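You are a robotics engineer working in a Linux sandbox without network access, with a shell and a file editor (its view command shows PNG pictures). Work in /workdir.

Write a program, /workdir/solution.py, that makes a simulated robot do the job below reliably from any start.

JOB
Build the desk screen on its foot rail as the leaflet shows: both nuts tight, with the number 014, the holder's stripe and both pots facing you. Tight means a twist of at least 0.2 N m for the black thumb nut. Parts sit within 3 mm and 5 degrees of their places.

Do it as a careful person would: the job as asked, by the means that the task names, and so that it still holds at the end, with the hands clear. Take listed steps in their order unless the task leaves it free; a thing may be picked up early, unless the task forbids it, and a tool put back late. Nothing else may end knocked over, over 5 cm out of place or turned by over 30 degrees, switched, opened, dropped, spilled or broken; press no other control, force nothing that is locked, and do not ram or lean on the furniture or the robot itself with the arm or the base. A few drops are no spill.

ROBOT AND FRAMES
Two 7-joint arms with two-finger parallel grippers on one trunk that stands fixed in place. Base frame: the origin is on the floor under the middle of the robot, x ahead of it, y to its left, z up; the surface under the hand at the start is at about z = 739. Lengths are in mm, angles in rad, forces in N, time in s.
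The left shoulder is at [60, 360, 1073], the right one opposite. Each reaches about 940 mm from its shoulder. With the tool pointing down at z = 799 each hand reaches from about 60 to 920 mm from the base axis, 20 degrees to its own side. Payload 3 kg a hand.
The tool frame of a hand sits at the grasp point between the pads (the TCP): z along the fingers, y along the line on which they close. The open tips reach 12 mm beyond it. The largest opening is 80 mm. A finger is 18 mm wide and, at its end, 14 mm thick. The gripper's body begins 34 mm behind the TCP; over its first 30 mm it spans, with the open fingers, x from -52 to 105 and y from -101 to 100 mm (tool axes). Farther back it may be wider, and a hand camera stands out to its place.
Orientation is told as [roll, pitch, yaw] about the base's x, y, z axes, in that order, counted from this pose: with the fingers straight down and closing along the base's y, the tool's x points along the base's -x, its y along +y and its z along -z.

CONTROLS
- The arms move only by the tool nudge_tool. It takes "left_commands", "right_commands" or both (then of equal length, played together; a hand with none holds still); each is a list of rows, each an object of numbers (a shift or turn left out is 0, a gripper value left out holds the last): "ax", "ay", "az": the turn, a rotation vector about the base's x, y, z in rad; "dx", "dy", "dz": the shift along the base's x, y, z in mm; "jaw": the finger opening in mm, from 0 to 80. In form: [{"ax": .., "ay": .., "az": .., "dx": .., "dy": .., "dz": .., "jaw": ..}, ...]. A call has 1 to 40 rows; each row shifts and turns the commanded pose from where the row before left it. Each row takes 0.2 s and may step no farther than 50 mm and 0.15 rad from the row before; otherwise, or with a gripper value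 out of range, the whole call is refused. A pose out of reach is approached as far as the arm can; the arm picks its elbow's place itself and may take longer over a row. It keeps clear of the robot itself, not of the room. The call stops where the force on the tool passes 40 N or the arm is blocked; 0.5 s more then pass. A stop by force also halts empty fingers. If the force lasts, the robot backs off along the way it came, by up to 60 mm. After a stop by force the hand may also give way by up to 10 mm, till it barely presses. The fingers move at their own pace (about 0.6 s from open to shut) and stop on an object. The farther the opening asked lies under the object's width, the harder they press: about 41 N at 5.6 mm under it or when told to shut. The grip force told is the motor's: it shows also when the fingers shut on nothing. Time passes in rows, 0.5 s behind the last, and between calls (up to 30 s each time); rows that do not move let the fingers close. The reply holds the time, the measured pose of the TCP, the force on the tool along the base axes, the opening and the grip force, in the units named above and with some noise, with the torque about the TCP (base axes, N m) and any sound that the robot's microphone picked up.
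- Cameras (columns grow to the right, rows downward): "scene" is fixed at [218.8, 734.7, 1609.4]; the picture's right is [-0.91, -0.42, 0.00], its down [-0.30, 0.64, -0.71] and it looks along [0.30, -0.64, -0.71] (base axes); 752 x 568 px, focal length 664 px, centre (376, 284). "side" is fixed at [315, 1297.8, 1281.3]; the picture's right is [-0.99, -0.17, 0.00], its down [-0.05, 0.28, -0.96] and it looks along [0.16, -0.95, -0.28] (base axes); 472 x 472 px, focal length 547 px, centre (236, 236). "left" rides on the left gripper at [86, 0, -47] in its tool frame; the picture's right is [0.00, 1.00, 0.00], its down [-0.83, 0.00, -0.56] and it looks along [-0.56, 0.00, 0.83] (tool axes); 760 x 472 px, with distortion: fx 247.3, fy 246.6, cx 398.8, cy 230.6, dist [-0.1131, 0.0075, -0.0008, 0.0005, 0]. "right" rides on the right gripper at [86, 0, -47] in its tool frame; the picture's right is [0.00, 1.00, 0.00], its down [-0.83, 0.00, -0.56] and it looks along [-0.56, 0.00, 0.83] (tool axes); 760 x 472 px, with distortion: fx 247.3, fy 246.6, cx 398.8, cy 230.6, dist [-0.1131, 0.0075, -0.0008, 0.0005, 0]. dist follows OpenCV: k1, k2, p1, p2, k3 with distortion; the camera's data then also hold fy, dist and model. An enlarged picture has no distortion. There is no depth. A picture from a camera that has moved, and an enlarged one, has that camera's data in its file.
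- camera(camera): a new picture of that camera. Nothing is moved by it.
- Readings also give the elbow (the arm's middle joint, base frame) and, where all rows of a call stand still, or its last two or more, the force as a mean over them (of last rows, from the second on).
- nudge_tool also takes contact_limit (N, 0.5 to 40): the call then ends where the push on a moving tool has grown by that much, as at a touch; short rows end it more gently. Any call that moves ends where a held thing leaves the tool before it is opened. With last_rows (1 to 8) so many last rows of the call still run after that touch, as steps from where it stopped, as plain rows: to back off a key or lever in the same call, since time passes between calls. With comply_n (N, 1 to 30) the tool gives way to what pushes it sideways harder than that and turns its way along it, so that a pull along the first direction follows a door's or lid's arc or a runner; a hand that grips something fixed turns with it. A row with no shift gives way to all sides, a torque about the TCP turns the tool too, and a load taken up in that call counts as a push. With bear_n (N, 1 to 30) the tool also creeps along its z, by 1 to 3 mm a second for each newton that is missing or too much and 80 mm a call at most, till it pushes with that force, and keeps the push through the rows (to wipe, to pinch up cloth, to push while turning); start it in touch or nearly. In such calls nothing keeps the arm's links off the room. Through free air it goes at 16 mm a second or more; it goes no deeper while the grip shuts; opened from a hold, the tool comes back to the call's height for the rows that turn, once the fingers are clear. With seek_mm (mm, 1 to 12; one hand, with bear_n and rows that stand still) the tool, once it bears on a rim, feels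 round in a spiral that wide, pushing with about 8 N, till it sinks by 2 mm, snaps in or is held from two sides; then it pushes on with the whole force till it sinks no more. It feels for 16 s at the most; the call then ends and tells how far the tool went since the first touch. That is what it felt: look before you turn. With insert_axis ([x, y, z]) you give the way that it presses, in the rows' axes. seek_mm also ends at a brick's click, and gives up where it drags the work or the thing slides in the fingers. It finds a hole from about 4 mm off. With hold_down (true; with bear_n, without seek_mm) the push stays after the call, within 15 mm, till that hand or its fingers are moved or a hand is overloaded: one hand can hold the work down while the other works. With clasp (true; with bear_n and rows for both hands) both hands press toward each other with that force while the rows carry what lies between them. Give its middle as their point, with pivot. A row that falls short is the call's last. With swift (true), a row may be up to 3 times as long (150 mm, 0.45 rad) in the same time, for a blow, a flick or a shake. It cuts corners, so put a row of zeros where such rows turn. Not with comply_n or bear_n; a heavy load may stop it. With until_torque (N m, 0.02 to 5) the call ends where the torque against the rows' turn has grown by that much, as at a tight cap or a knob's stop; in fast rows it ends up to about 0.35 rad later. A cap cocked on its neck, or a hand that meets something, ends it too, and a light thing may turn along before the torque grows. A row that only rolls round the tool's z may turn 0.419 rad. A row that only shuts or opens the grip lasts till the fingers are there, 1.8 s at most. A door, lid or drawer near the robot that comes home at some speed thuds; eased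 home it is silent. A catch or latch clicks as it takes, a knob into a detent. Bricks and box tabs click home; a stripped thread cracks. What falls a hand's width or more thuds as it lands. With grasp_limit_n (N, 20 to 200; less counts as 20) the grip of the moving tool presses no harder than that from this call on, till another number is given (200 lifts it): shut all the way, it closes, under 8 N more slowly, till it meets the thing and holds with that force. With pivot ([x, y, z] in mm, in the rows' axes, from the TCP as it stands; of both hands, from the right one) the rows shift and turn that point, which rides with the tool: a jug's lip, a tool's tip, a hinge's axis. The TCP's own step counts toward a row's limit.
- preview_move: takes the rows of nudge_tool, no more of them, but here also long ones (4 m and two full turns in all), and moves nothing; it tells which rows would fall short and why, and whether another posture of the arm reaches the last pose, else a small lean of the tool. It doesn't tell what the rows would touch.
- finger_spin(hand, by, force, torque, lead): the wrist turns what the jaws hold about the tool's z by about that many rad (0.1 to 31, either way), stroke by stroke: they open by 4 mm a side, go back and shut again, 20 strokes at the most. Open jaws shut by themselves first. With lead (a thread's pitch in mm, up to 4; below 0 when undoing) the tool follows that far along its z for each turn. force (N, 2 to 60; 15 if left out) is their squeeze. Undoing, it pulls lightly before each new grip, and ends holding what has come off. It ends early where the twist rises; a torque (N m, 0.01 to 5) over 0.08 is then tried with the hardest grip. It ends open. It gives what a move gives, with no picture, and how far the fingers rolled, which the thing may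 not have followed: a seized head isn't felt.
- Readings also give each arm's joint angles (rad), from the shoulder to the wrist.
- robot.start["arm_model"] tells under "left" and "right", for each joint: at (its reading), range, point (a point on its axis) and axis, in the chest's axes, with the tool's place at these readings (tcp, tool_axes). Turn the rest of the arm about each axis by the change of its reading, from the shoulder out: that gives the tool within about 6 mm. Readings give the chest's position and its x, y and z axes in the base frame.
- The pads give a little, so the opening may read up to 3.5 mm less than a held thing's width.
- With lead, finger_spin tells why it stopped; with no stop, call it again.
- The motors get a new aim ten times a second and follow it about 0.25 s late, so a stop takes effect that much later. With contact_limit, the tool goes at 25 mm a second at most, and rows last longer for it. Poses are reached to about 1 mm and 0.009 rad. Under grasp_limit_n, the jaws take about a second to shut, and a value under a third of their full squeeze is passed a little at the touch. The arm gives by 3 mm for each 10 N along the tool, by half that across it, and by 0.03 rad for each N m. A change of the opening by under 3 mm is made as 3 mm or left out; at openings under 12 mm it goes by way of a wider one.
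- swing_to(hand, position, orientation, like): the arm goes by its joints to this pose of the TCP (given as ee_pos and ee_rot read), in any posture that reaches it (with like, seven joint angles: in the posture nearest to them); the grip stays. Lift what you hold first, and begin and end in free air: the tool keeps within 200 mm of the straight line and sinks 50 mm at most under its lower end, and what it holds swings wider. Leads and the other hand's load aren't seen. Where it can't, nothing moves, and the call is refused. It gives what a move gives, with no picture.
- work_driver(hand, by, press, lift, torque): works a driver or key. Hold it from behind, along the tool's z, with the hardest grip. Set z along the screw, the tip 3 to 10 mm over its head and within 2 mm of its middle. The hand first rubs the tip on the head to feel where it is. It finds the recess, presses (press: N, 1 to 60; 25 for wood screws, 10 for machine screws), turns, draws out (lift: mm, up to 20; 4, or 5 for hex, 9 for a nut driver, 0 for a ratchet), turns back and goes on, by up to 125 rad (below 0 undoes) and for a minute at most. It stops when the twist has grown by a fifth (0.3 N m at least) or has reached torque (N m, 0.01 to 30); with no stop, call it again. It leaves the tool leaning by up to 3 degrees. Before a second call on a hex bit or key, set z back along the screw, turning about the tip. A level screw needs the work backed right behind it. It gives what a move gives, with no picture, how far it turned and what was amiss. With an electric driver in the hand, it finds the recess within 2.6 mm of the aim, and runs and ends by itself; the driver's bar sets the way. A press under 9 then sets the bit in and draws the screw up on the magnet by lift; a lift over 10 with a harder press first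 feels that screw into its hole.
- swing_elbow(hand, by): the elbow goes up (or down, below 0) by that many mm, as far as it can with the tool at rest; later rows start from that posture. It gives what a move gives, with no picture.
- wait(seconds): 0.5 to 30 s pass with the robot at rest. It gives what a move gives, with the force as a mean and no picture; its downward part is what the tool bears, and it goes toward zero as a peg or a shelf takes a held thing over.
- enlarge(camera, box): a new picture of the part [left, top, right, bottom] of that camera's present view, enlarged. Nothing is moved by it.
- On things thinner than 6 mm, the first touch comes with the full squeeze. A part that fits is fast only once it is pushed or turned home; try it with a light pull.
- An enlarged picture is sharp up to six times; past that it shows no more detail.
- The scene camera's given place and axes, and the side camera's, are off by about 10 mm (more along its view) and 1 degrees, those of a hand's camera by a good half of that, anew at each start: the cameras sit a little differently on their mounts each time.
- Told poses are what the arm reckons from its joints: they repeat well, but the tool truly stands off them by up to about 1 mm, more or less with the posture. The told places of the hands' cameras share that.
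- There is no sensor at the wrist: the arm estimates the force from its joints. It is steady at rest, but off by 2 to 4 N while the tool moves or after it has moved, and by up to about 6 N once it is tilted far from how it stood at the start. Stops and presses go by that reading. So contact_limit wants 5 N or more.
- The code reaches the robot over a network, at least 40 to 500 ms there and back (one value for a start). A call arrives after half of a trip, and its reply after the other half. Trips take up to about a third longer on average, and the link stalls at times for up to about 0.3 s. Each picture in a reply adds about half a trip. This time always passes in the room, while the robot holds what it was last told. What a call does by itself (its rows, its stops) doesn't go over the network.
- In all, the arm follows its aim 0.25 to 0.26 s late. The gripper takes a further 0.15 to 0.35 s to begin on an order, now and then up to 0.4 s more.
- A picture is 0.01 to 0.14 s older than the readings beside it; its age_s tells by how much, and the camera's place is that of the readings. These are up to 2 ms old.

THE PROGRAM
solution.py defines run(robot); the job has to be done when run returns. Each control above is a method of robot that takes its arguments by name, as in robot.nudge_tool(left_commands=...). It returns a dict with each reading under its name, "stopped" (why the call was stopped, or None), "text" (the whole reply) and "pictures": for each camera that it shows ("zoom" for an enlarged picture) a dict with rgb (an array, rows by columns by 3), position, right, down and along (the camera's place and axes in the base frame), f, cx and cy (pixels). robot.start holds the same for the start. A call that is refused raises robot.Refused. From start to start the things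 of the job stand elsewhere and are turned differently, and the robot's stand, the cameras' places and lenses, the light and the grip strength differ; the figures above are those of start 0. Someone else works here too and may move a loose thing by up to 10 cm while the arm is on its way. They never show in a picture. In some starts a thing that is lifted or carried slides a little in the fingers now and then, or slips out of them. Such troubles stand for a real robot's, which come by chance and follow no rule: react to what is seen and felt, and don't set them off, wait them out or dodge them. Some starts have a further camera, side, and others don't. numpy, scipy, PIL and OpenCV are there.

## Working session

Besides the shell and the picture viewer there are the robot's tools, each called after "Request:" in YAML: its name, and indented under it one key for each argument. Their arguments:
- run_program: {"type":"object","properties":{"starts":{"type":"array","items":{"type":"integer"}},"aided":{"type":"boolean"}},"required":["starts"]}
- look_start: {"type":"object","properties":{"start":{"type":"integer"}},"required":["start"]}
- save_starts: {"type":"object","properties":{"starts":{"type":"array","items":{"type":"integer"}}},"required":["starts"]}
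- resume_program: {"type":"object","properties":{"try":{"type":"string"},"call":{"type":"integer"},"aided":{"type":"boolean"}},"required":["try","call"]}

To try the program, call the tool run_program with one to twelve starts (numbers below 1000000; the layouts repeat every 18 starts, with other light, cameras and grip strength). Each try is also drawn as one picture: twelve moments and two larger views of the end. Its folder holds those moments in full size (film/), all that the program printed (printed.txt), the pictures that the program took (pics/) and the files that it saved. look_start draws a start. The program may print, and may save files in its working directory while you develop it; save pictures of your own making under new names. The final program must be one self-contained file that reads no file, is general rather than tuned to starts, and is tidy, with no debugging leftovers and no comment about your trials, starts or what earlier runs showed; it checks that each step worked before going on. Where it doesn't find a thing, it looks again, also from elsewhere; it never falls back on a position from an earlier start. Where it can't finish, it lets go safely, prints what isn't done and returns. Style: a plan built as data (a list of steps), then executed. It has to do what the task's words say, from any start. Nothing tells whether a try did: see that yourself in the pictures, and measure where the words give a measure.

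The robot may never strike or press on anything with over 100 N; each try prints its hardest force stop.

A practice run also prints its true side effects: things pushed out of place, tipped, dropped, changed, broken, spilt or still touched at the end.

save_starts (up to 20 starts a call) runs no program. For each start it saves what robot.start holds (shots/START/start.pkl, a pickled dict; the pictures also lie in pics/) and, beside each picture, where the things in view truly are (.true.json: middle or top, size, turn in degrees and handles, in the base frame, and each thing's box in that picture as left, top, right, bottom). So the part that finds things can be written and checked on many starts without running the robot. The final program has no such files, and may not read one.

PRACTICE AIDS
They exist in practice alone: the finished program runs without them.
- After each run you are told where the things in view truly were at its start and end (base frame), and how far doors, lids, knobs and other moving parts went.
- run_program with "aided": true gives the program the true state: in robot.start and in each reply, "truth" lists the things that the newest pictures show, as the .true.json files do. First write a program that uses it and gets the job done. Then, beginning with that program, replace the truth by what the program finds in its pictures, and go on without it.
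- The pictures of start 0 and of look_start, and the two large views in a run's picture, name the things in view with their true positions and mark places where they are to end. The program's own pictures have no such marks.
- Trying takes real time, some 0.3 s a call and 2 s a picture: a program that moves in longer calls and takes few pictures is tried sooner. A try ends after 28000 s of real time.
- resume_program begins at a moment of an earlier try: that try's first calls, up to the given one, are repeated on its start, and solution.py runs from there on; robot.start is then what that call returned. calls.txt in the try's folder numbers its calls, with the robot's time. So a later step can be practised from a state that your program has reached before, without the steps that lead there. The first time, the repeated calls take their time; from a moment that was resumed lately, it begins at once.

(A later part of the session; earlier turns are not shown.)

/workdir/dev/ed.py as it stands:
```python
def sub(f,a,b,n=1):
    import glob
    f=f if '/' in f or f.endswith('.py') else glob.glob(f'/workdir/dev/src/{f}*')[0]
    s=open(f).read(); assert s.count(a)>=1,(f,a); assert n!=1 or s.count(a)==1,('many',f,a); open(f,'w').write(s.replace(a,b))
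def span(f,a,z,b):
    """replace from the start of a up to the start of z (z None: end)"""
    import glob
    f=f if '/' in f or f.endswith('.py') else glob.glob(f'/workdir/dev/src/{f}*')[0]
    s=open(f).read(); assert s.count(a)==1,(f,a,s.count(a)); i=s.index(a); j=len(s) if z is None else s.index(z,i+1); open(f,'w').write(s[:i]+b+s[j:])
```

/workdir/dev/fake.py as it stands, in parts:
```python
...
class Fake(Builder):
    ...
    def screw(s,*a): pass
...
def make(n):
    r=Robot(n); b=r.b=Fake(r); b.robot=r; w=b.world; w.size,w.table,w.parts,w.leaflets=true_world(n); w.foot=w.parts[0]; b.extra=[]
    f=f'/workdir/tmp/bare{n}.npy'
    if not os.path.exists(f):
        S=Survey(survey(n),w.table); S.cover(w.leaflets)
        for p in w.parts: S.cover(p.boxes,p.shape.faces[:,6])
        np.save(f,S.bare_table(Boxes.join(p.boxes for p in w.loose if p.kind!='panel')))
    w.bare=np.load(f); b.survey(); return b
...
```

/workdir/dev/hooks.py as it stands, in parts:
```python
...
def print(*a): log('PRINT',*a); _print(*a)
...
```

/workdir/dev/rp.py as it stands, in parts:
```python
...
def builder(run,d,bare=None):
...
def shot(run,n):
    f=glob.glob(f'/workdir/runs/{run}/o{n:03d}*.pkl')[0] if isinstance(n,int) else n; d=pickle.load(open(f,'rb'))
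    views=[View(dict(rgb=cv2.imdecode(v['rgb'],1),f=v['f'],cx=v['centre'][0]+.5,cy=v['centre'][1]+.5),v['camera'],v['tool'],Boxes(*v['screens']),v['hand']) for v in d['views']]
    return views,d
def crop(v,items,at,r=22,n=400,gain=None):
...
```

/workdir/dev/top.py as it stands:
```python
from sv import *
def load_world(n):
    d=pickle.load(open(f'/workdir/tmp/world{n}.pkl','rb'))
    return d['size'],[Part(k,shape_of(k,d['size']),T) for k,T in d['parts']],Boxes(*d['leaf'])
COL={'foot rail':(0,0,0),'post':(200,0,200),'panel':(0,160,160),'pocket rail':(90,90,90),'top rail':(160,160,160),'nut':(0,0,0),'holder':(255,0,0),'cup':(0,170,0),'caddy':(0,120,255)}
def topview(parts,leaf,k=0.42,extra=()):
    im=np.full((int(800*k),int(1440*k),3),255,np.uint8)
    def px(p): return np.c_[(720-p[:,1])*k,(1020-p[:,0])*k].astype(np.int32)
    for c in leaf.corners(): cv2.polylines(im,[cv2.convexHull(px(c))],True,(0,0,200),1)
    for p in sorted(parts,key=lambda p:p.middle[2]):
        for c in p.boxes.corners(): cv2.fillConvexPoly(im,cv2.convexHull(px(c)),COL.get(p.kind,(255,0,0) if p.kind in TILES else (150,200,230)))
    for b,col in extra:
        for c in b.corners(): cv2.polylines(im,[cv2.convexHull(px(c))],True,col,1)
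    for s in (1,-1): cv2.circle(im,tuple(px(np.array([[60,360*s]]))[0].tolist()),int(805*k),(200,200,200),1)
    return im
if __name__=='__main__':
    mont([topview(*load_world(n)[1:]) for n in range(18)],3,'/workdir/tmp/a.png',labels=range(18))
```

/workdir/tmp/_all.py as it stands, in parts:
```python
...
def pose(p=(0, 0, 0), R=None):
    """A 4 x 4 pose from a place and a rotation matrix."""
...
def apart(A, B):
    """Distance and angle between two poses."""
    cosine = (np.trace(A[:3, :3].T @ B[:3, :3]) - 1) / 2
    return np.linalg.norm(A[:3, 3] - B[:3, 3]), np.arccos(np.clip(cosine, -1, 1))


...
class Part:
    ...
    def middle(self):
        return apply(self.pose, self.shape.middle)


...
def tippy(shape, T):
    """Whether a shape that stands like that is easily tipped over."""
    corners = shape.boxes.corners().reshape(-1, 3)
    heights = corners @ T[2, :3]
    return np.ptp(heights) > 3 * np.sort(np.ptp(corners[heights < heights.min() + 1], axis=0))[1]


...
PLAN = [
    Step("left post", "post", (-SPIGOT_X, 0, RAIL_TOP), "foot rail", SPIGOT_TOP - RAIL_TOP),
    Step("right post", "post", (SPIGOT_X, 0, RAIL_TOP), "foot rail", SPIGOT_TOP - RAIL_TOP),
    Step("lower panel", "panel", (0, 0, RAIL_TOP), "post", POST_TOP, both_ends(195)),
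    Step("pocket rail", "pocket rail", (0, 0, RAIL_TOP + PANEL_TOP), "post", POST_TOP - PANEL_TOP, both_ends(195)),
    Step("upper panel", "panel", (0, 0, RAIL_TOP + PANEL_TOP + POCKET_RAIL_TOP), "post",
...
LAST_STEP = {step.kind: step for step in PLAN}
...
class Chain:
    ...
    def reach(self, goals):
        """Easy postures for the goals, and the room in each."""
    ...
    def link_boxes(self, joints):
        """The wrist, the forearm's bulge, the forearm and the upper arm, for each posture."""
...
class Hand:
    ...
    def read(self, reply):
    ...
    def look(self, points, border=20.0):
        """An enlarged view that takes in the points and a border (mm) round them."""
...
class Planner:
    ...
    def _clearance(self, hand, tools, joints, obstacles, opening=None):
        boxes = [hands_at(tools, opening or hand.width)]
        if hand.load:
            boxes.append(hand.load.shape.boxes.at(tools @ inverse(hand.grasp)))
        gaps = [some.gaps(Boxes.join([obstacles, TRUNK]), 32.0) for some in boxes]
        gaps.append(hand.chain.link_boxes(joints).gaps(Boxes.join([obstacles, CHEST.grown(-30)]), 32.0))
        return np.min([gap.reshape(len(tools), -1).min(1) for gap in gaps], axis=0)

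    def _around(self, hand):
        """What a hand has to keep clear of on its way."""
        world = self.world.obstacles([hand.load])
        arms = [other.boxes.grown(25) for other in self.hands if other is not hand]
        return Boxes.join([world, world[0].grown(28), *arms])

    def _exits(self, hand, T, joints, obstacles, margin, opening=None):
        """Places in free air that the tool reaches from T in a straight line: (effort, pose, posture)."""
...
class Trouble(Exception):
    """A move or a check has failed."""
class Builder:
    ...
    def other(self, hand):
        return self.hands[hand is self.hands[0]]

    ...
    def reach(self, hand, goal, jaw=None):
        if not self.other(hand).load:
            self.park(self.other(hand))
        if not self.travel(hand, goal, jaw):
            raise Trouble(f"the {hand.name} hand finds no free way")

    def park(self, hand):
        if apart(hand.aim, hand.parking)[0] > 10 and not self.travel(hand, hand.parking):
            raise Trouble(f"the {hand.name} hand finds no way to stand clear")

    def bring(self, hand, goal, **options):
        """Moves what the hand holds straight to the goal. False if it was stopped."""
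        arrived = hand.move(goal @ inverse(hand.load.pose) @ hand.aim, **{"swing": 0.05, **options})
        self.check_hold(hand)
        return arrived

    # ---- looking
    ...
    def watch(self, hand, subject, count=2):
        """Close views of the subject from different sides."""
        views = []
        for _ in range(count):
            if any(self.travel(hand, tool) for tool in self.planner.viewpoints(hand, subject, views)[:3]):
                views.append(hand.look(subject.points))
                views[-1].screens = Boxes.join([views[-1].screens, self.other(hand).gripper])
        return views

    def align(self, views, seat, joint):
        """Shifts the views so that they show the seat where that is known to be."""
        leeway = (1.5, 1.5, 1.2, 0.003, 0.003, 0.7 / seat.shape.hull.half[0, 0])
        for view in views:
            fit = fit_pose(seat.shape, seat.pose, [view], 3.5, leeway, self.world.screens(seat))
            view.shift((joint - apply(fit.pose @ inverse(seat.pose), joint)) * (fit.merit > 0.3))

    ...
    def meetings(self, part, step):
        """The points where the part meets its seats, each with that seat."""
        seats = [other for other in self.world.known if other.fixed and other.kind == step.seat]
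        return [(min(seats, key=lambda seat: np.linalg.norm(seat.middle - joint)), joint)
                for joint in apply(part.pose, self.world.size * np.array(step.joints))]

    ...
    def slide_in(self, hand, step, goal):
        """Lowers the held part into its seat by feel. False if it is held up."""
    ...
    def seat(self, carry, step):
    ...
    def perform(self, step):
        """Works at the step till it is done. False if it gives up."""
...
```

View /workdir/runs/035_start95/o028_studypocketrail.jpg

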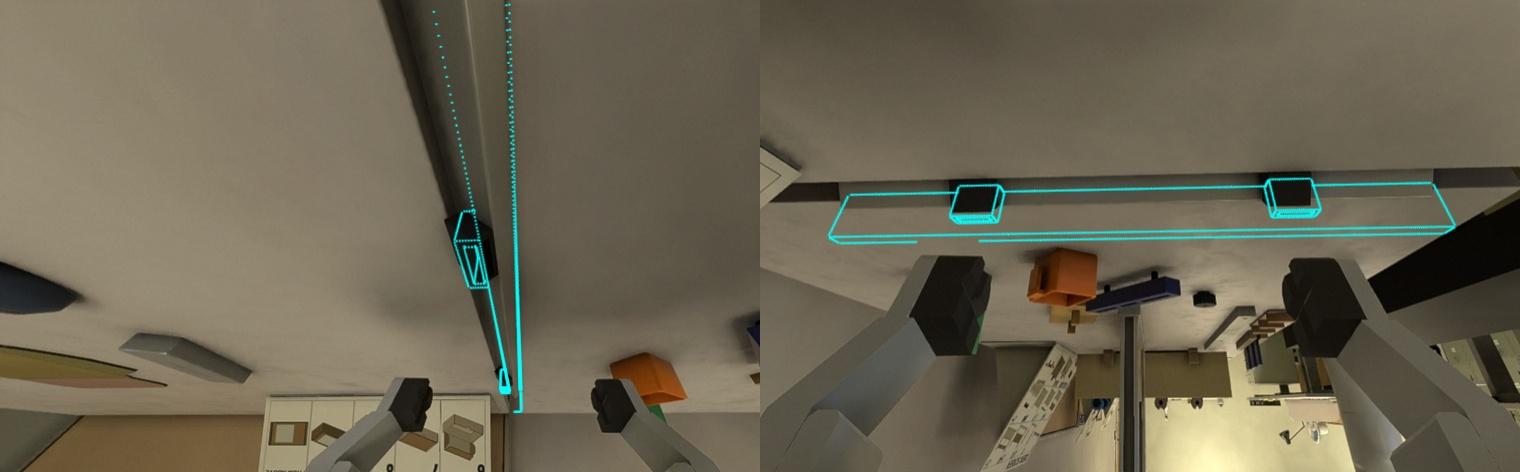

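```bash
cd /workdir/dev; cat src/37_find*; grep -n "def rests\|def resting\|def lowest" -A26 src/25* | head -70
```

```text
# ---------------------------------------------------------------- telling how the parts lie

class Finder:
    """Searches a survey for the poses of known shapes."""

    def __init__(self, survey):
        self.survey, self.random = survey, np.random.default_rng(0)

    def _seeds_by_colour(self, kind, shape):
        seeds, rests = [], RESTS.get(kind, FACES)
        turns = np.array([resting(shape, up, yaw, (0, 0), self.survey.table)
                          for up in (Z, Z, *rests) for yaw in np.arange(0, 2 * np.pi, 0.13)])
        for points in self.survey.clumps(int(shape.faces[0, 6])):
            count = int(min(len(points), 1500) ** 0.5 * (4 if kind == "nut" else 15 if kind in STANDS else 40))
            poses = turns[self.random.integers(len(turns), size=count)]
            places = self.random.choice(points, count)
            places[:count // 3] += 0.8 * (points.mean(0) - places[:count // 3])
            poses[:, :2, 3] += places[:, :2]
            poses[::3, 2, 3] += self.random.uniform(0, 0 if kind in STANDS else 10, len(poses[::3]))
            poses[1::3, 2, 3] += shape.levels[-1] * (poses[1::3, 2, 2] > 0.8)
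            seeds += list(poses)
        return seeds

    def _seeds_by_lines(self, kind, shape):
        seeds, half = [], shape.boxes.half[0]
        axes = np.roll(np.eye(3), -half.argmax() - 1, 0)
        for ends in np.concatenate(self.survey.lines[kind != "post":2]):
            way = unit(ends[1] - ends[0])
            upright = abs(way[2]) > 0.99
            ways = [Z] if upright else [k * unit(way * (1, 1, abs(way[2]) > 0.04)) for k in SIDES]
            rolls = np.arange(0, np.pi, 0.26) if upright else np.arange(4) * np.pi / 2
            for way, roll in itertools.product(ways, rolls):
                R = frame(way, X if upright else Z) @ turn(roll * Z) @ axes
                if (RESTS[kind] @ R[2]).max() > 0.95:
                    seeds += [pose(ends[np.argmax(signs[2] * ends @ way)] - R @ (shape.middle + signs @ axes * half), R)
                              for signs in itertools.product(SIDES, repeat=3)]
        seeds = np.reshape(seeds, (-1, 4, 4))
        height = transformed(seeds, shape.boxes[:1].corners()[0])[..., 2].min(1) - self.survey.table
        lowered = seeds.copy()
        lowered[:, 2, 3] -= height
        return [*lowered[np.abs(height) < 8], *seeds[(height > 4) & (height < 40)]]

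    def _seeds_near(self, shape, T):
        """Poses that share some edges with the given one: slid along or across it, or turned on the spot."""
        half = shape.boxes.half[0]
        slides = [share * min(2 * half[k], 70) * T[:3, k] for k in range(3) if abs(T[2, k]) < 0.5
                  for share in np.linspace(-1, 1, 41)]
        spun = [twisted(T, apply(T, shape.middle), yaw * Z) for yaw in np.arange(4) * np.pi / 2]
        spun += [on_table(shape, S, self.survey.table, 40) for S in spun]
        return [shifted(S, slide) for S in spun if S is not None for slide in slides]

    def _seeds_by_silhouette(self, shape, middle, fans, climbers=40):
        """A few poses round the point, tilted in any way, in which the shape's body covers the most of its colour."""
        half = shape.boxes.half[0]
        places, turns = np.tile(middle, (climbers, 1)), Rotation.random(climbers, self.random).as_matrix()
        for step in np.geomspace(10, 1, 24):
            noise = self.random.normal(size=(8 * climbers, 6)) * step * (self.random.random((8 * climbers, 6)) < 0.5)
            noise[::8] = 0
            places = np.repeat(places, 8, 0) + noise[:, :3]
            jolts = Rotation.from_rotvec(1.5 * noise[:, 3:] / np.sqrt(half @ half - half ** 2)).as_matrix()
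            turns = np.repeat(turns, 8, 0) @ jolts
            bodies, scores = Boxes(places, turns, np.tile(half, (len(places), 1))), 0
            for eye, ends, gains in fans:
                enter, leave = bodies.crossing(eye, ends)
                scores += (gains @ (enter < np.minimum(leave, 1))).reshape(-1, 8)
            kept = 8 * np.arange(climbers) + scores.argmax(1)
            places, turns = places[kept], turns[kept]
        return [pose(places[k], turns[k]) @ pose(-shape.middle) for k in np.argsort(-scores.max(1))[:5]]

    def _climb(self, shape, seeds, keep=6, stretch=0.0):
        """The likeliest few poses, each at the top of its own rise in likeness."""
        poses = np.reshape(seeds, (-1, 4, 4))
        if not len(poses):
            return []
        batches = np.array_split(poses, len(poses) // 500 + 1)
        scores = np.concatenate([self.survey.likeness(shape, batch) for batch in batches])
        reach = np.linalg.norm(shape.boxes.half[0])
        for count, step in ((48, 5.0), (24, 3.5), (16, 2.5), (10, 1.5), (keep, 1.0)):
            parents = []
            for T in poses[np.argsort(-scores)[:12 * count]]:
                if len(parents) < count and all(np.abs(T - other)[:3, :3].max() > 0.4 or
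                                                np.abs(T - other)[:3, 3].max() > 1.5 * step for other in parents):
                    parents.append(T)
            poses = np.repeat(parents, 24, 0)
            noise = self.random.normal(size=(len(poses), 7)) * step * (self.random.random((len(poses), 7)) < 0.6)
            noise[::24] = 0
            flat = [abs(lowest(shape, T) - self.survey.table) < 0.01 and not stretch for T in parents]
            noise[np.repeat(flat, 24), 2:5] = 0
            middles = transformed(poses, shape.middle[None])[:, 0] + noise[:, :3] * (1, 1, 0.3)
            radius = np.linalg.norm(poses[:, :2, :3] * shape.boxes.half[0], axis=(1, 2))
            turns = Rotation.from_rotvec(np.c_[noise[:, 3:5] * 0.15 / reach, noise[:, 5] / radius]).as_matrix()
            poses[:, :3, :3] = turns @ poses[:, :3, :3] * (1 + stretch * noise[:, 6] / reach)[:, None, None]
            poses[:, :3, 3] = middles - poses[:, :3, :3] @ shape.middle
            scores = self.survey.likeness(shape, poses).reshape(-1, 24)
            poses, scores = poses[24 * np.arange(len(scores)) + scores.argmax(1)], scores.max(1)
        return poses[scores >= 0.8 * scores.max()]

    def judge(self, shape, T, others, reach=4.0):
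        """The pose fitted to the survey. Its support also counts the colours and how usual it is to lie like that."""
        views, table, fits = self.survey.views, self.survey.table, []
        if on_table(shape, T, table, 0.1) is None:
            leeway = leeway_about(T, Z, 6, 2, 0.2, max(0.03, 2.5 / shape.boxes.half.max()))
            fits.append(fit_pose(shape, T, views, reach, leeway, others).scaled(0.88))
            T = fits[0].pose
        T = levelled(shape, T, 7 if shape.boxes.half.max() > 80 else 3.2)
        for level in [] if T is None else shape.levels[:1 + (T[2, 2] > 0.8)]:
            S = on_table(shape, T, table + level, 5 + shape.levels[-1])
            if S is not None:
                fits.append(fit_pose(shape, S, views, reach, leeway_about(S, Z, 6, 0.001, 0.2, 1e-6), others))
        return max((self._credited(shape, fit, others) for fit in fits), key=lambda fit: fit.merit)

    def _credited(self, shape, fit, others):
        usual = (1 if fit.pose[2, 2] > 0.8 else 0.8) * (lowest(shape, fit.pose) > self.survey.table - 4)
        return fit.scaled(usual * self.survey.colour_match(shape, fit.pose, others))

    def find(self, part, known, earlier):
        """The best fit for the part beside the known ones. The earlier poses are tried too."""
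        kind, shape = part.kind, part.shape
        taken = Boxes.join(part.opaque for part in known if part.kind not in STANDS or kind in STANDS)
        seeds = self._seeds_by_lines(kind, shape) if kind in LONG else self._seeds_by_colour(kind, shape)
        seeds += [shifted(twin.pose, k * gap * twin.pose[:3, 1]) for twin in known if twin.kind == kind == "panel"
                  for gap in range(30, 100, 3) for k in SIDES]
        best, tried = Fit(None), []
        for _ in range(2):
            for T in [*earlier, *self._climb(shape, seeds)]:
                if all(max(np.array(apart(T, other)) / (2.5, 0.08)) > 1 for other in tried):
                    tried.append(T)
                    fit = self.judge(shape, T, taken)
                    free = kind in STANDS or shape.opaque[:1].at(fit.pose).gaps(taken).min() > -4
                    if free and fit.merit > best.merit:
                        best = fit
            seeds = self._seeds_near(shape, best.pose) if best.merit else []
        return best

    @staticmethod
    def _turned(part, first):
        """The first pose and those quarter turns of the part that look much like it."""
        shape, seeds = part.shape, []
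        half, rests = shape.boxes.half[0], np.array(RESTS.get(part.kind, FACES))
        for R in sorted(Rotation.create_group("O").as_matrix(), key=lambda R: -np.trace(R)):
            T = first @ pose(shape.middle, R) @ pose(-shape.middle)
            usual = np.abs(np.abs(R) @ half - half).max() < 9 and (rests @ T[2, :3]).max() > 0.7
            new = all(apart(like, seed)[1] > 0.1 for like in like_poses(part.kind, T) for seed in seeds)
            if not seeds or usual and new:
                seeds.append(T)
        return seeds

    def _weigh(self, shape, fit, others, fans):
        """The fit, also judged by each view alone, which may be a little off, and by the silhouettes."""
        fits = [fit_pose(shape, fit.pose, [view], 3.5, (2, 2, 2, 0.01, 0.01, 0.01), others)
                for view in self.survey.views]
        alone = Fit(fit.pose, np.mean([f.support for f in fits]), fit.samples, sum(f.evidence for f in fits))
        alone = self._credited(shape, alone, others)
        alone.evidence += fit.evidence
        for eye, ends, gains in fans:
            covered = shape.opaque[0].at(fit.pose).hide(eye, ends)
            alone.evidence *= ((gains[covered] > 0).sum() + 5) / (np.abs(gains[covered]).sum() + 5)
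        return alone

    def study(self, part, first, others, twins):
        """The best fit among the poses of the part that could have been mistaken for the first, away from its twins."""
        def judged(T, reach):
            fit = self.judge(shape, T, others, reach)
            return fit.scaled(all(np.linalg.norm(apply(fit.pose, shape.middle) - twin.middle) > 26 for twin in twins))

        def turned(T):
            return [judged(S, 5.0) for S in self._turned(part, T)]

        def ranked(fits):
            return sorted(fits, key=lambda fit: -fit.evidence)

        shape, half, middle = part.shape, part.shape.boxes.half[0], apply(first, part.shape.middle)
        colour = shape.faces[0, 6]
        if colour == BLUE:  # a blue face that mirrors wood looks black
            self.survey.open = [labels != BLACK for labels in self.survey.labels]
        fans = [] if part.kind in LONG else self.survey.fans(middle, np.linalg.norm(half) + 15, colour, others)
        pool = turned(first)
        for axis, most in enumerate(np.minimum(half / 4 + 8, 50)):
            T = ranked(pool)[0].pose
            pool += [judged(shifted(T, k * slide * T[:3, axis]), 4.0) for slide in np.arange(7, most, 7) for k in SIDES]
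        pool += turned(ranked(pool)[0].pose)
        if fans and ranked(pool)[0].merit < 0.55:
            pool += [fit for T in self._seeds_by_silhouette(shape, middle, fans) for fit in turned(T)]
        usual, *rivals = (self._weigh(shape, fit, others, fans) for fit in pool[:1] + ranked(pool[1:])[:12])
        best = max(usual, *rivals, key=lambda fit: fit.evidence * (1.06 if fit is usual and fans else 1))
        if part.kind == "nut" and abs(best.pose[2, 2]) < 0.95:
            best.pose = pose(best.pose[:3, 3], frame(best.pose[:3, 2], Z))
        return best

    def find_foot_rail(self):
        """The foot rail's pose, the kit's size and the merit, from black clumps that could be its spigots."""
        tops = [points[points[:, 2] > points[:, 2].max() - 20].mean(0) for points in self.survey.clumps(BLACK)
                if len(points) < 4000]
        seeds = []
        for a, b in itertools.permutations(tops, 2):
            size = np.linalg.norm((b - a)[:2]) / (2 * SPIGOT_X)
            if 0.86 < size < 1.14 and b[1] < a[1]:
                R = size * frame(Z, np.cross(Z, b - a))
                seeds += [pose((*(a + b)[:2] / 2, self.survey.table + rise), R) for rise in range(-18, 19, 3)]
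        best = None, 1.0, 0.0
        for T in self._climb(shape_of("foot rail", 1.0), seeds, keep=3, stretch=1.0):
            size = np.linalg.norm(T[:3, 0])
            shape, T = shape_of("foot rail", size), pose(T[:3, 3], frame(Z, T[:3, 1]))
            fit = fit_pose(shape, T, self.survey.views, 4.0, (6, 6, 6, 1e-4, 1e-4, 0.1))
            best = max(best, (fit.pose, size, fit.support * self.survey.colour_match(shape, fit.pose, Boxes())),
                       key=lambda item: item[2])
        return best

    def find_leaflets(self):
        """Boxes round the sloping boards that many lines lie in."""
        lines, boards = self.survey.lines[2], []
        for _ in range(2):
            best = np.zeros(len(lines), bool), None
            for a, b in lines:
                slope = unit(b - a) * np.sign(b[2] - a[2])
                if slope[0] > 0.25:
                    board = pose(a - slope * (a[2] - self.survey.table) / slope[2], frame(slope, -Z))
                    local = apply(inverse(board), lines)
                    square = np.abs(unit(local[:, 1] - local[:, 0]))[:, 2] > 0.998
                    inside = (np.abs(local[..., 1]) < 5).all(1) & (np.abs(local[..., 0]) < 460).all(1) & square
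                    best = max(best, (inside, board), key=lambda item: item[0].sum())
            inside, board = best
            if inside.sum() >= 5 and np.ptp(lines[inside] @ board[:3, 0]) > 150:
                across = apply(inverse(board), lines[inside])[..., 0]
                spare = max(0, 450 - np.ptp(across)) * np.array([board[1, 3] > 0, board[1, 3] <= 0]) + 10
                corners = (across.min() - spare[0], -2, 0), (across.max() + spare[1], 30, 335)
                boards.append(Boxes.spanning(corners).at(board))
                lines = lines[~boards[-1].grown(60).contain(lines.mean(1))[:, 0]]
        return Boxes.join(boards)
102:def lowest(shape, T):
103-    return shape.boxes.at(T).corners()[..., 2].min()
104-
105-
106:def resting(shape, up, yaw, place, level):
107-    """The pose of a shape that lies on a level surface, with that axis up and its middle over the place."""
108-    T = pose((*place[:2], 0), turn(yaw * Z) @ frame(up, np.roll(up, -1)).T) @ pose(-shape.middle)
109-    return shifted(T, (level - lowest(shape, T)) * Z)
110-
111-
112-def tippy(shape, T):
113-    """Whether a shape that stands like that is easily tipped over."""
114-    corners = shape.boxes.corners().reshape(-1, 3)
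115-    heights = corners @ T[2, :3]
116-    return np.ptp(heights) > 3 * np.sort(np.ptp(corners[heights < heights.min() + 1], axis=0))[1]
117-
118-
119-def levelled(shape, T, most):
120-    """The pose with its most upright axis set upright, if that moves no part of the shape by more than most."""
121-    axis = T[:3, np.abs(T[2, :3]).argmax()]
122-    level = twisted(T, apply(T, shape.middle), np.cross(axis * np.sign(axis[2]), Z))
123-    corners = shape.hull.corners()[0]
124-    return level if np.abs(apply(level, corners) - apply(T, corners)).max() < most else None
125-
126-
127-def on_table(shape, T, table, most=2.5):
128-    """The pose set flat on the table, if it nearly is so."""
129-    level = levelled(shape, T, most)
130-    if level is not None and abs(lowest(shape, level) - table) < most:
131-        return shifted(level, (table - lowest(shape, level)) * Z)
132-
```

```bash
cd /workdir/dev; grep -n "INLAND\|overhang" src/*.py | cut -c1-170; sed -n '/^def overhang/,/^$/p' src/60*; sed -n '/    def spots\|    def places\|    def rests/,/    def route/p' src/60* | head -80; grep -n "    def " src/60* | cut -c1-90
```

```text
src/60_plan.py:9:INLAND = np.array([(400, -560), (900, 560)])  # the corners of the area that is well inside the table's edges
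src/60_plan.py:12:def overhang(tools):
src/60_plan.py:14:    return np.linalg.norm(tools[..., :2, 3] - np.clip(tools[..., :2, 3], *INLAND), axis=-1)
src/60_plan.py:316:            efforts = lengths * (1.5 - way[2] / 2) + 4 * bool(hand.load) * overhang(tools)
src/60_plan.py:339:                if hand.load and margin > 8 and overhang(tools).max() > overhang(tools[[0, -1]]).max() + 15:
def overhang(tools):
    """How far out toward the table's edges these poses are."""
    return np.linalg.norm(tools[..., :2, 3] - np.clip(tools[..., :2, 3], *INLAND), axis=-1)

    def spots(self, part, count):
        """Poses for the part on bare stretches of the table, and what speaks against each."""
        world, shape, found = self.world, part.shape, []
        others = Boxes.join([self.built(PLAN), world.leaflets]
                            + [other.boxes for other in world.known if other is not part])
        heights = others.corners()[..., 2] - world.table
        room = CELL * ndimage.distance_transform_edt(world.bare & ~footprint(others[heights.min(1) < 50]))
        ups = (Z, *RESTS.get(part.kind, FACES)) if part.pose[2, 2] < 0.8 else (Z,)
        for up in ups:
            rest = resting(shape, up, 0, (0, 0), world.table)
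            tall, height = footprint(others[heights.max(1) > 42]), 2 * np.abs(up) @ shape.hull.half[0]
            for other in world.loose:
                tall[cells_of(other.middle)] |= other is not part and height > 42
            yaws = self.random.uniform(-np.pi, np.pi, 16000)
            yaws[::2] = rotvec(world.foot.pose[:3, :3])[2] + np.round(yaws[::2] * 4 / np.pi) * np.pi / 4
            poses = np.tile(np.eye(4), (len(yaws), 1, 1))
            poses[:, :3, :3] = Rotation.from_rotvec(np.outer(yaws, Z)).as_matrix()
            poses[:, :2, 3] = places = self.random.uniform((330, -520), (800, 520), (len(yaws), 2))
            corners = apply(rest, shape.hull.corners()[0])
            outline = np.unique(np.linspace(corners[:, None], corners, 9)[..., :2].reshape(-1, 2).round(), axis=0)
            clear = room[cells_of(outline @ poses[:, :2, :2].transpose(0, 2, 1) + places[:, None])].min(1)
            open_air = CELL * ndimage.distance_transform_edt(~tall)[cells_of(places)]
            against = np.maximum(1 - clear / 40, 0) * 2 + np.maximum(1 - open_air / 140, 0) * 4
            against += np.linalg.norm((places - (520, 0)) / (400, 1000), axis=1)
            against += tippy(shape, rest) * (1 + np.abs(places[:, 1]) / 300)
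            rank = np.where(clear > 12, against + self.random.random(len(yaws)), np.inf)
            for _ in range(min(count // len(ups), np.isfinite(rank).sum())):
                k = rank.argmin()
                found.append((poses[k] @ rest, against[k]))
                rank += 1.5 * np.exp(-np.linalg.norm(places - places[k], axis=1) / 60)
                rank[k] = np.inf
        return np.reshape([T for T, _ in found], (-1, 4, 4)), np.array([against for _, against in found])

    def leaning(self, part, rest):
        """The part raised on one of its lower edges, so little that it settles back into that rest."""
        axes = rest[:3, :3].T[np.abs(rest[2, :3]) < 0.05]
        T = twisted(rest, apply(rest, part.shape.middle), self.random.choice(axes) * self.random.choice(SIDES) * LEAN)
        return rest if tippy(part.shape, rest) else shifted(T, (self.world.table - lowest(part.shape, T)) * Z)

    def route(self, part, step, aside=False, lean=False):
31:    def __init__(self, world, hands):
35:    def grips(self, part):
40:    def place_of(self, step):
43:    def built(self, steps):
48:    def in_place(self, part, step, slack=1.0):
55:    def attempt(self, hand, tool):
61:    def _failures(self, hand, tools, near):
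66:    def rate(self, part, poses, obstacles, rise=BACK, care=1.0):
97:    def rate_pick(self, part, without=()):
105:    def rate_seat(self, part, step, without=()):
118:    def spots(self, part, count):
151:    def leaning(self, part, rest):
157:    def route(self, part, step, aside=False, lean=False):
196:    def handover(self, part, before, after):
210:    def _meeting(self, part, grasps):
233:    def blocker(self, part, step):
244:    def _slides(self, part, obstacles):
257:    def drag(self, part):
281:    def shut_in(self, part, step):
293:    def _clearance(self, hand, tools, joints, obstacles, opening=None):
301:    def _around(self, hand):
307:    def _exits(self, hand, T, joints, obstacles, margin, opening=None):
320:    def cornered(self, hand):
324:    def way(self, hand, goal, opening=None):
348:    def viewpoints(self, hand, subject, earlier):
```

```bash
cd /workdir/dev; cat > t1.py <<'E'
from rp import *
rows=[]
for run,n in (('035_start94',69),):
    views,d=shot(run,n); b=builder(run,d['after']); h=[h for h in b.hands if h.load][0]; part=h.load
    step=LAST_STEP[part.kind]; seat,j=b.meetings(part,step)[0]
    b.align(views,seat,j)
    rows.append(np.hstack([crop(v,[(part.shape,part.pose),(seat.shape,seat.pose)],j-18*Z,r=36,n=470) for v in views]))
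cv2.imwrite('../tmp/a.jpg',np.vstack(rows))
E
python3 t1.py
```

```text
(no output)
```

View /workdir/tmp/a.jpg

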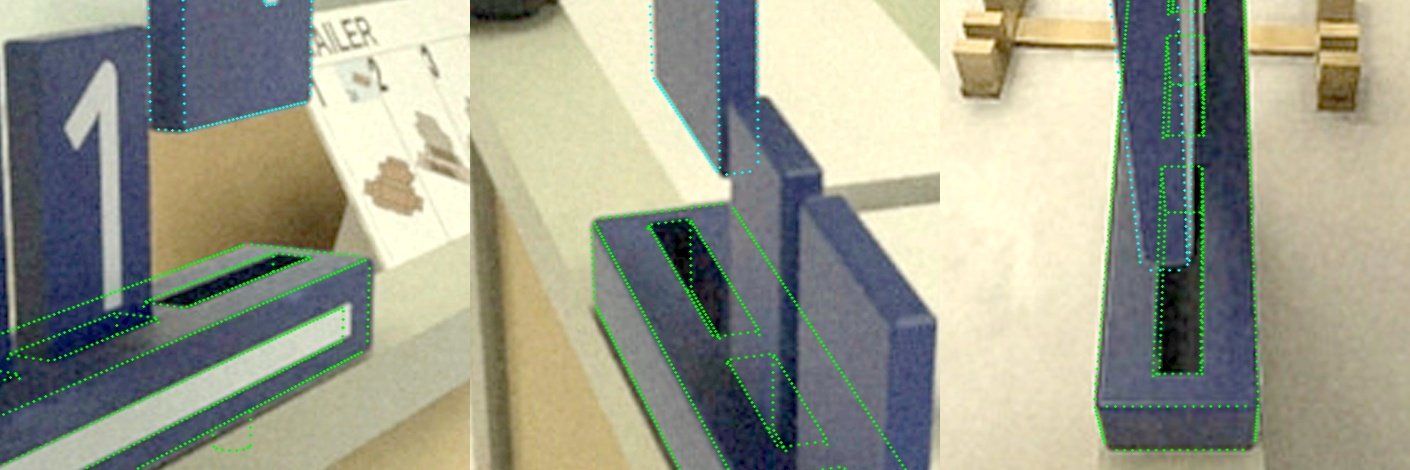

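```bash
cd /workdir/dev; grep -c "world.foot.middle\[1\]" src/60*; cat all.sh; (./all.sh fake.py "5 9 3" "6 8 10" 2>&1 | tail -8 | cut -c1-200) ; python3 - <<'E'
from ed import *
import glob
if 'world.foot.middle[1]' not in open(glob.glob('/workdir/dev/src/60*')[0]).read():
    sub('60','''            against += tippy(shape, rest)''','''            against += np.maximum(np.abs(places[:, 1] - world.foot.middle[1]) - 420, 0) / 60  # near a side edge
            against += tippy(shape, rest)''')
E
echo after; ./all.sh fake.py "5 9 3" "6 8 10" 2>&1 | tail -8 | cut -c1-200
```

```text
0
#!/bin/bash
# all.sh script : runs script on layouts 0..17 on two cores
set -f; cd /workdir/dev; export OMP_NUM_THREADS=1 OPENBLAS_NUM_THREADS=1
python3 $1 ${2:-0 1 2 3 4 5 6 7 8} > ../tmp/d0.txt 2>&1 & python3 $1 ${3:-9 10 11 12 13 14 15 16 17} > ../tmp/d1.txt 2>&1; wait; cat ../tmp/d0.txt ../tmp/d1.txt
  left post   post        l w23 tilt 23>23 at [ -1.   0. 212.] cost 9.3 SEAT
left post: the right hand finds no way to stand clear
left post: the right hand finds no way to stand clear
  left post   post        l w23 tilt 23>22 at [ -1.   0. 212.] cost 9.8 SEAT
left post: the right hand finds no way to stand clear
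left post: the right hand finds no way to stand clear
  FAILED left post
  cpu 100 sim 1584 swings 371
after
  left post   post        l w23 tilt 23>23 at [ -1.   0. 212.] cost 9.3 SEAT
left post: the right hand finds no way to stand clear
left post: the right hand finds no way to stand clear
  left post   post        l w23 tilt 23>22 at [ -1.   0. 212.] cost 9.8 SEAT
left post: the right hand finds no way to stand clear
left post: the right hand finds no way to stand clear
  FAILED left post
  cpu 95 sim 1584 swings 371
```

```bash
cd /workdir/dev; grep -v "SEAT\| to \[" ../tmp/d0.txt ../tmp/d1.txt | cut -c15-120 | uniq -c | head -24; cat fake.py | cut -c1-220; sed -n '/    def _exits/,/    def viewpoints/p' src/60* | tail -32; grep -n "parking\|parked" src/40*
```

```text
      1 LAYOUT 5
      9 left post: the post doesn't go in
      1   FAILED left post
      1   cpu 52 sim 3446 swings 728
      1 LAYOUT 9
      9 left post: the post doesn't go in
      1   FAILED left post
      1   cpu 54 sim 3348 swings 671
      1 LAYOUT 3
      9 left post: the post doesn't go in
      1   FAILED left post
      1   cpu 48 sim 3284 swings 664
      1 LAYOUT 6
      9 left post: the post doesn't go in
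      1   FAILED left post
      1   cpu 99 sim 3380 swings 697
      1 LAYOUT 8
      9 left post: the post doesn't go in
      1   FAILED left post
      1   cpu 56 sim 3667 swings 734
      1 LAYOUT 10
      3 left post: the post doesn't go in
      6 left post: the right hand finds no way to stand clear
      1   FAILED left post
"""Kinematic stand-in for the robot, to test the planner offline."""
from top import *
from det import NAMES
def true_world(n):
    size,parts,L=load_world(n); tr=truth(n); table=parts[0].pose[2,3]
    out=[parts[0]]
    for kind in KIT+STANDS:
        if any(p.kind==kind for p in out): continue
        for t in [t for t in tr if t['name']==NAMES.get(kind,kind)]:
            sh=shape_of(kind,size); near=min([p for p in parts if p.kind==kind],key=lambda p:np.linalg.norm(p.middle-t['centre']))
            if t['tilt']<1:
                T=pose(t['centre'],turn(np.radians(t['yaw'])*Z))@pose(-sh.hull.middle[0]); S=on_table(sh,T,table,2.5); T=T if S is None else S
            else:
                T=near.pose
                if kind=='holder' and t['tilt']<45 and np.cos(np.radians(t['yaw'])-np.arctan2(T[1,0],T[0,0]))<0: T=T@pose(R=turn(np.pi*Z))
            out.append(Part(kind,sh,T))
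    out[0].fixed=True
    return size,table,out,L
class Robot:
    class Refused(Exception): pass
    def __init__(s,n):
        s.start=pickle.load(open(f'/workdir/shots/{n}/start.pkl','rb')); s.state={k:v for k,v in s.start.items()}; s.t=0; s.swings=0
    def set(s,h,T,q):
        s.state[h+'_ee_pos']=T[:3,3]; s.state[h+'_ee_rot']=Rotation.from_matrix(T[:3,:3]@DOWN.T).as_euler('xyz'); s.state[h+'_joint angles']=q
    def nudge_tool(s,left_commands=None,right_commands=None,**kw):
        s.state['stopped']='twist' if 'until_torque' in kw else None
        for h,rows in zip(s.b.hands,(left_commands,right_commands)):
            if not rows: continue
            s.t+=0.7+0.2*len(rows); T=h.aim.copy(); q=h.joints
            for r in rows[:3] if 'until_torque' in kw else rows:
                T=pose(T[:3,3]+[r['dx'],r['dy'],r['dz']],turn([r['ax'],r['ay'],r['az']])@T[:3,:3])
                assert np.linalg.norm([r['dx'],r['dy'],r['dz']])<=50 and np.linalg.norm([r['ax'],r['ay'],r['az']])<=.15
                (q,),(room,)=h.chain.solve(T[None],q[None],6)
                if 'jaw' in r: s.state[h.name+'_gripper_width']=r['jaw'] or s.width
                if room<-0.5: T=h.chain.forward(q[None])[0][0]; print('   short',h.name,q); break
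            s.set(h.name,T,q)
        return s.state
    def swing_to(s,hand,position,orientation,like):
        h=s.b.hands[hand=='right']; T=pose(position,Rotation.from_euler('xyz',orientation).as_matrix()@DOWN); s.swings+=1; s.t+=3
        s.set(hand,T,h.chain.solve(T[None],np.array([like]),10)[0][0]); return s.state
    def finger_spin(s,**k): s.state['stopped']='twist'; return s.state
class Fake(Builder):
    def survey(s): 
        if not s.surveys: move_together({h:h.parking for h in s.hands})
        s.surveys+=1
    def inspect(s,part,step=None):
        hand=min(s.hands,key=lambda hand: np.linalg.norm(hand.chain.shoulder-part.middle)+.3*np.linalg.norm(hand.pose[:3,3]-part.middle)); s.park(s.other(hand))
        if part.kind=='nut' and abs(part.pose[2,2])<.95: part.pose=pose(part.pose[:3,3],frame(part.pose[:3,2],Z))
        s.watch(hand,Subject([part],part.middle,np.inf,s.world.screens(part)))
    def watch(s,hand,subject,count=2):
        v=Builder.watch(s,hand,subject,count); T=subject.pieces[0][0].pose
        sd=np.sqrt(np.trace(np.linalg.inv(sum(subject.insight(x.camera) for x in v)),axis1=1,axis2=2)) if v else np.array([99])
        if len(v)<count or VERBOSE: print('   views',subject.pieces[0][0].kind,len(subject.pieces),hand.name[0],sd,*[((x.eye-subject.points.mean(0))@T[:3,:3]).round() for x in v])
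        return v
    def screw(s,*a): pass
    def take(s,hand,part,n): s.robot.width=s.planner.grips(part).widths[n]; Builder.take(s,hand,part,n)
    def drag(s,part): 
        print('  DRAG',part.kind); s.drags=getattr(s,'drags',0)+1; assert s.drags<4; Builder.drag(s,part)
    def carry_out(s,c,step):
        g=s.planner.grips(c.part); a,b=c.part.pose@g.tools[c.grip],c.goal@g.tools[c.grip]; s.robot.width=g.widths[c.grip]
        tilt=lambda T:np.degrees(np.arccos(np.clip(-T[2,2],-1,1)))
        if c.cost>(8 if c.seats else 13) or VERBOSE: print('  %-11s %-11s %s w%.0f tilt %.0f>%.0f at %s cost %.1f %s'%(step.name,c.part.kind,c.hand.name[0],g.widths[c.grip],tilt(a),tilt(b),g.tools[c.grip][:3,3].round(),c
        if not c.seats: s.extra.append((c.part.shape.boxes.at(c.goal),(0,0,255)))
        Builder.carry_out(s,c,step)
VERBOSE=False
import lib
class V: 
    def __init__(s,h): s.camera=h.pose@h.mount; s.eye=s.camera[:3,3]; s.screens=Boxes(); s.tool=h.pose
    def shift(s,step): pass
Hand.look=lambda s,*a:V(s)
lib.search_pose=lambda shape,T,*a:Fit(T,1,1000)
lib.fit_pose=lambda shape,T,*a:Fit(T,1,1000)
def make(n):
    r=Robot(n); b=r.b=Fake(r); b.robot=r; w=b.world; w.size,w.table,w.parts,w.leaflets=true_world(n); w.foot=w.parts[0]; b.extra=[]
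    f=f'/workdir/tmp/bare{n}.npy'
    if not os.path.exists(f):
        S=Survey(survey(n),w.table); S.cover(w.leaflets)
        for p in w.parts: S.cover(p.boxes,p.shape.faces[:,6])
        np.save(f,S.bare_table(Boxes.join(p.boxes for p in w.loose if p.kind!='panel')))
    w.bare=np.load(f); b.survey(); return b
def go(n):
    t=time.time(); b=make(n); print('LAYOUT',n); first=[Part(p.kind,p.shape,p.pose) for p in b.world.parts]
    for step in PLAN:
        if not b.perform(step): print('  FAILED',step.name); break
    print('  cpu %.0f sim %.0f swings %d'%(time.time()-t,b.robot.t,b.robot.swings))
    cv2.imwrite(f'/workdir/tmp/plan{n}.png',topview(first,b.world.leaflets,extra=b.extra))
if __name__=='__main__':
    VERBOSE=len(sys.argv)==2
    for n in map(int,sys.argv[1:]): go(n)
            exits += [(efforts[k], tools[k], postures[k]) for k in np.nonzero(free & (gaps > margin))[0][::3]]
        return exits

    def cornered(self, hand):
        """Whether no straight line is seen to lead the hand out into free air."""
        return not self._exits(hand, hand.aim, hand.joints, self._around(hand), 8)

    def way(self, hand, goal, opening=None):
        """A way to the goal through free air: the tool's poses and the postures at its stages, or None."""
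        (posture,), (room,) = hand.chain.reach(goal[None])
        obstacles, limits = self._around(hand), hand.chain.limits
        for margin in (30, 18, 8) if room >= 0 else ():
            pairs = itertools.product(self._exits(hand, hand.aim, hand.joints, obstacles, margin),
                                      self._exits(hand, goal, posture, obstacles, margin, opening))
            pairs = sorted(pairs, key=lambda pair: pair[0][0] + pair[1][0] + apart(pair[0][1], pair[1][1])[0])
            plain = itertools.product((np.zeros(7), -0.5 * np.eye(7)[1]), pairs[:30] + pairs[30::4])
            spread = np.outer(np.linspace(0.2, 0.7, 150), (1, 1, 0.5, 1, 0.5, 0.7, 0))
            detours = self.random.normal(size=spread.shape) * spread
            for detour, ((_, first, a), (_, last, b)) in (*plain, *zip(detours, itertools.cycle(pairs[::3]))):
                count = 2 + int((np.abs(b - a) + 2 * np.abs(detour)) @ (30, 30, 30, 25, 15, 15, 10))
                postures = np.linspace(a, b, count) + np.outer(np.sin(np.linspace(0, np.pi, count)), detour)
                tools = hand.chain.forward(postures)[0]
                if hand.load and margin > 8 and overhang(tools).max() > overhang(tools[[0, -1]]).max() + 15:
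                    continue
                if ((postures >= limits[:, 0]) & (postures <= limits[:, 1])).all() and all(
                        self._clearance(hand, tools[::n], postures[::n], obstacles, opening).min() > margin - 4
                        for n in (7, 1)):
                    tools[0], tools[-1] = first, last
                    stages = np.unique(np.linspace(0, count - 1, 2 + count // 45 + 3 * detour.any()).astype(int))
                    return list(zip(tools[stages], postures[stages]))

    def viewpoints(self, hand, subject, earlier):
115:        self.parking = pose((330, 660 * self.side, 1180), pointing(0.6 * self.side))
116:        self.parked = self.chain.link_boxes(self.chain.reach(self.parking[None])[0])
```

```bash
cd /workdir/dev; cat > t4.py <<'E'
from fake import *
b=make(10); old=Builder.park; oldt=Builder.travel; T=[]
def travel(s,h,goal,jaw=None):
    r=oldt(s,h,goal,jaw); T.append((h.name,goal[:3,3].round(),h.joints.round(1),r)); return r
def park(s,h):
    try: old(s,h)
    except Trouble:
        for t in T[-6:]: print(t)
        P=s.planner; ob=P._around(h); q=h.chain.reach(h.parking[None])[0]
        print('here',P._clearance(h,h.aim[None],h.joints[None],ob),'park',P._clearance(h,h.parking[None],q,ob),q.round(1),'other',s.other(h).aim[:3,3].round())
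        for m in (30,18,8): print(m,[e[1][:3,3].round().tolist() for e in P._exits(h,h.aim,h.joints,ob,m)][:9],len(P._exits(h,h.parking,q[0],ob,m)))
        sys.exit()
Builder.park=park; Builder.travel=travel
b.perform(PLAN[0])
E
python3 t4.py | cut -c1-260
```

```text
left post: the post doesn't go in
left post: the post doesn't go in
left post: the post doesn't go in
('right', array([ 330., -660., 1180.]), array([-0.8, -0.5,  0. ,  2.3,  0. ,  1.4, -0.2]), True)
('left', array([ 670.,  238., 1036.]), array([ 0.5,  0.3, -0.2,  1.7, -0.3,  1.2,  2. ]), True)
('right', array([513., 304., 861.]), array([-0.8, -0.5,  0. ,  2.3,  0. ,  1.4, -0.2]), False)
('right', array([670., -29., 876.]), array([ 0.2,  0.6,  0.2,  1.8,  0.8,  0.6, -1.8]), True)
('right', array([513., 304., 861.]), array([ 1.2,  1.1, -0.3,  0.9, -0.4,  1.1,  1.7]), True)
('right', array([ 330., -660., 1180.]), array([ 1.2,  1.1, -0.3,  0.9, -0.4,  1.1,  1.7]), False)
here [25.05] park [32.] [[-0.8 -0.5  0.   2.3  0.   1.4 -0.2]] other [ 670.  238. 1036.]
30 [] 21
18 [[513.0, 304.0, 861.0], [513.0, 304.0, 861.0], [513.0, 304.0, 861.0], [513.0, 304.0, 861.0]] 21
8 [[513.0, 304.0, 861.0], [513.0, 304.0, 861.0], [513.0, 304.0, 861.0], [513.0, 304.0, 861.0]] 22
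```

```bash
cd /workdir/dev; python3 - <<'E'
from ed import *
sub('40','''        self.parked = self.chain''','''        self.trail = []  # the viewpoints that it has just gone to, one after the other
        self.parked = self.chain''')
sub('40','''        self.trail = []  # the viewpoints that it has just gone to, one after the other
        self.parked = self.chain.link_boxes(self.chain.reach(self.parking[None])[0])
''','''        self.parked = self.chain.link_boxes(self.chain.reach(self.parking[None])[0])
        self.trail = []  # the viewpoints that it has just gone to, one after the other
''')
sub('70','''            raise Trouble(f"the {hand.name} hand finds no free way")
''','''            raise Trouble(f"the {hand.name} hand finds no free way")
        hand.trail = []
''')
span('70','    def park(self, hand):','    def bring(','''    def park(self, hand):
        """Takes the hand out of the way, if need be back by the viewpoints that it came by."""
        back = hand.trail[:-1]
        while apart(hand.aim, hand.parking)[0] > 10 and not self.travel(hand, hand.parking):
            if not back:
                raise Trouble(f"the {hand.name} hand finds no way to stand clear")
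            self.travel(hand, back.pop())
        hand.trail = []

''')
sub('70','''                views.append(hand.look(subject.points))
''','''                hand.trail.append(hand.aim)
                views.append(hand.look(subject.points))
''')
E
python3 t4.py | cut -c1-200 | uniq -c; python3 - <<'E'
from ed import *
sub('fake.py',"    def screw(s,*a): pass\n","    def screw(s,*a): pass\n    def slide_in(s,hand,step,goal): s.bring(hand,goal@pose((0,0,5))); return True\n")
E
timeout 560 ./all.sh fake.py "5 9 3" "6 8 10" 2>&1 | grep -v "SEAT" | tr -s ' ' | sed 's/ tilt.*cost/ cost/; s/ up .*//' | cut -c1-90 | head -50
```

```text
      3 left post: the post doesn't go in
      1 ('right', array([513., 304., 861.]), array([-0.8, -0.5,  0. ,  2.3,  0. ,  1.4, -0.2]), False)
      1 ('right', array([670., -29., 876.]), array([ 0.2,  0.6,  0.2,  1.8,  0.8,  0.6, -1.8]), True)
      1 ('right', array([513., 304., 861.]), array([ 1.2,  1.1, -0.3,  0.9, -0.4,  1.1,  1.7]), True)
      1 ('right', array([ 330., -660., 1180.]), array([ 1.2,  1.1, -0.3,  0.9, -0.4,  1.1,  1.7]), False)
      1 ('right', array([670., -29., 876.]), array([ 1.2,  1.1, -0.3,  0.9, -0.4,  1.1,  1.7]), False)
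      1 ('right', array([ 330., -660., 1180.]), array([ 1.2,  1.1, -0.3,  0.9, -0.4,  1.1,  1.7]), False)
      1 here [25.05] park [32.] [[-0.8 -0.5  0.   2.3  0.   1.4 -0.2]] other [ 670.  238. 1036.]
      1 30 [] 21
      1 18 [[513.0, 304.0, 861.0], [513.0, 304.0, 861.0], [513.0, 304.0, 861.0], [513.0, 304.0, 861.0]] 21
      1 8 [[513.0, 304.0, 861.0], [513.0, 304.0, 861.0], [513.0, 304.0, 861.0], [513.0, 304.0, 861.0]] 22
LAYOUT 5
 cpu 62 sim 1469 swings 316
LAYOUT 9
 cpu 62 sim 1388 swings 301
LAYOUT 3
 holder holder r w17 cost 27.2 to [ 766. -291.]
 views top rail 2 r [99]
 holder holder r w17 cost 20.2 to [532. 14.]
 cpu 62 sim 1445 swings 312
LAYOUT 6
 cpu 67 sim 1336 swings 282
LAYOUT 8
 cpu 56 sim 1383 swings 301
LAYOUT 10
 caddy caddy r w55 cost 16.0 to [ 430. -367.]
 top rail top rail l w26 cost 19.0 to [395. -87.]
 cpu 86 sim 1479 swings 309
```

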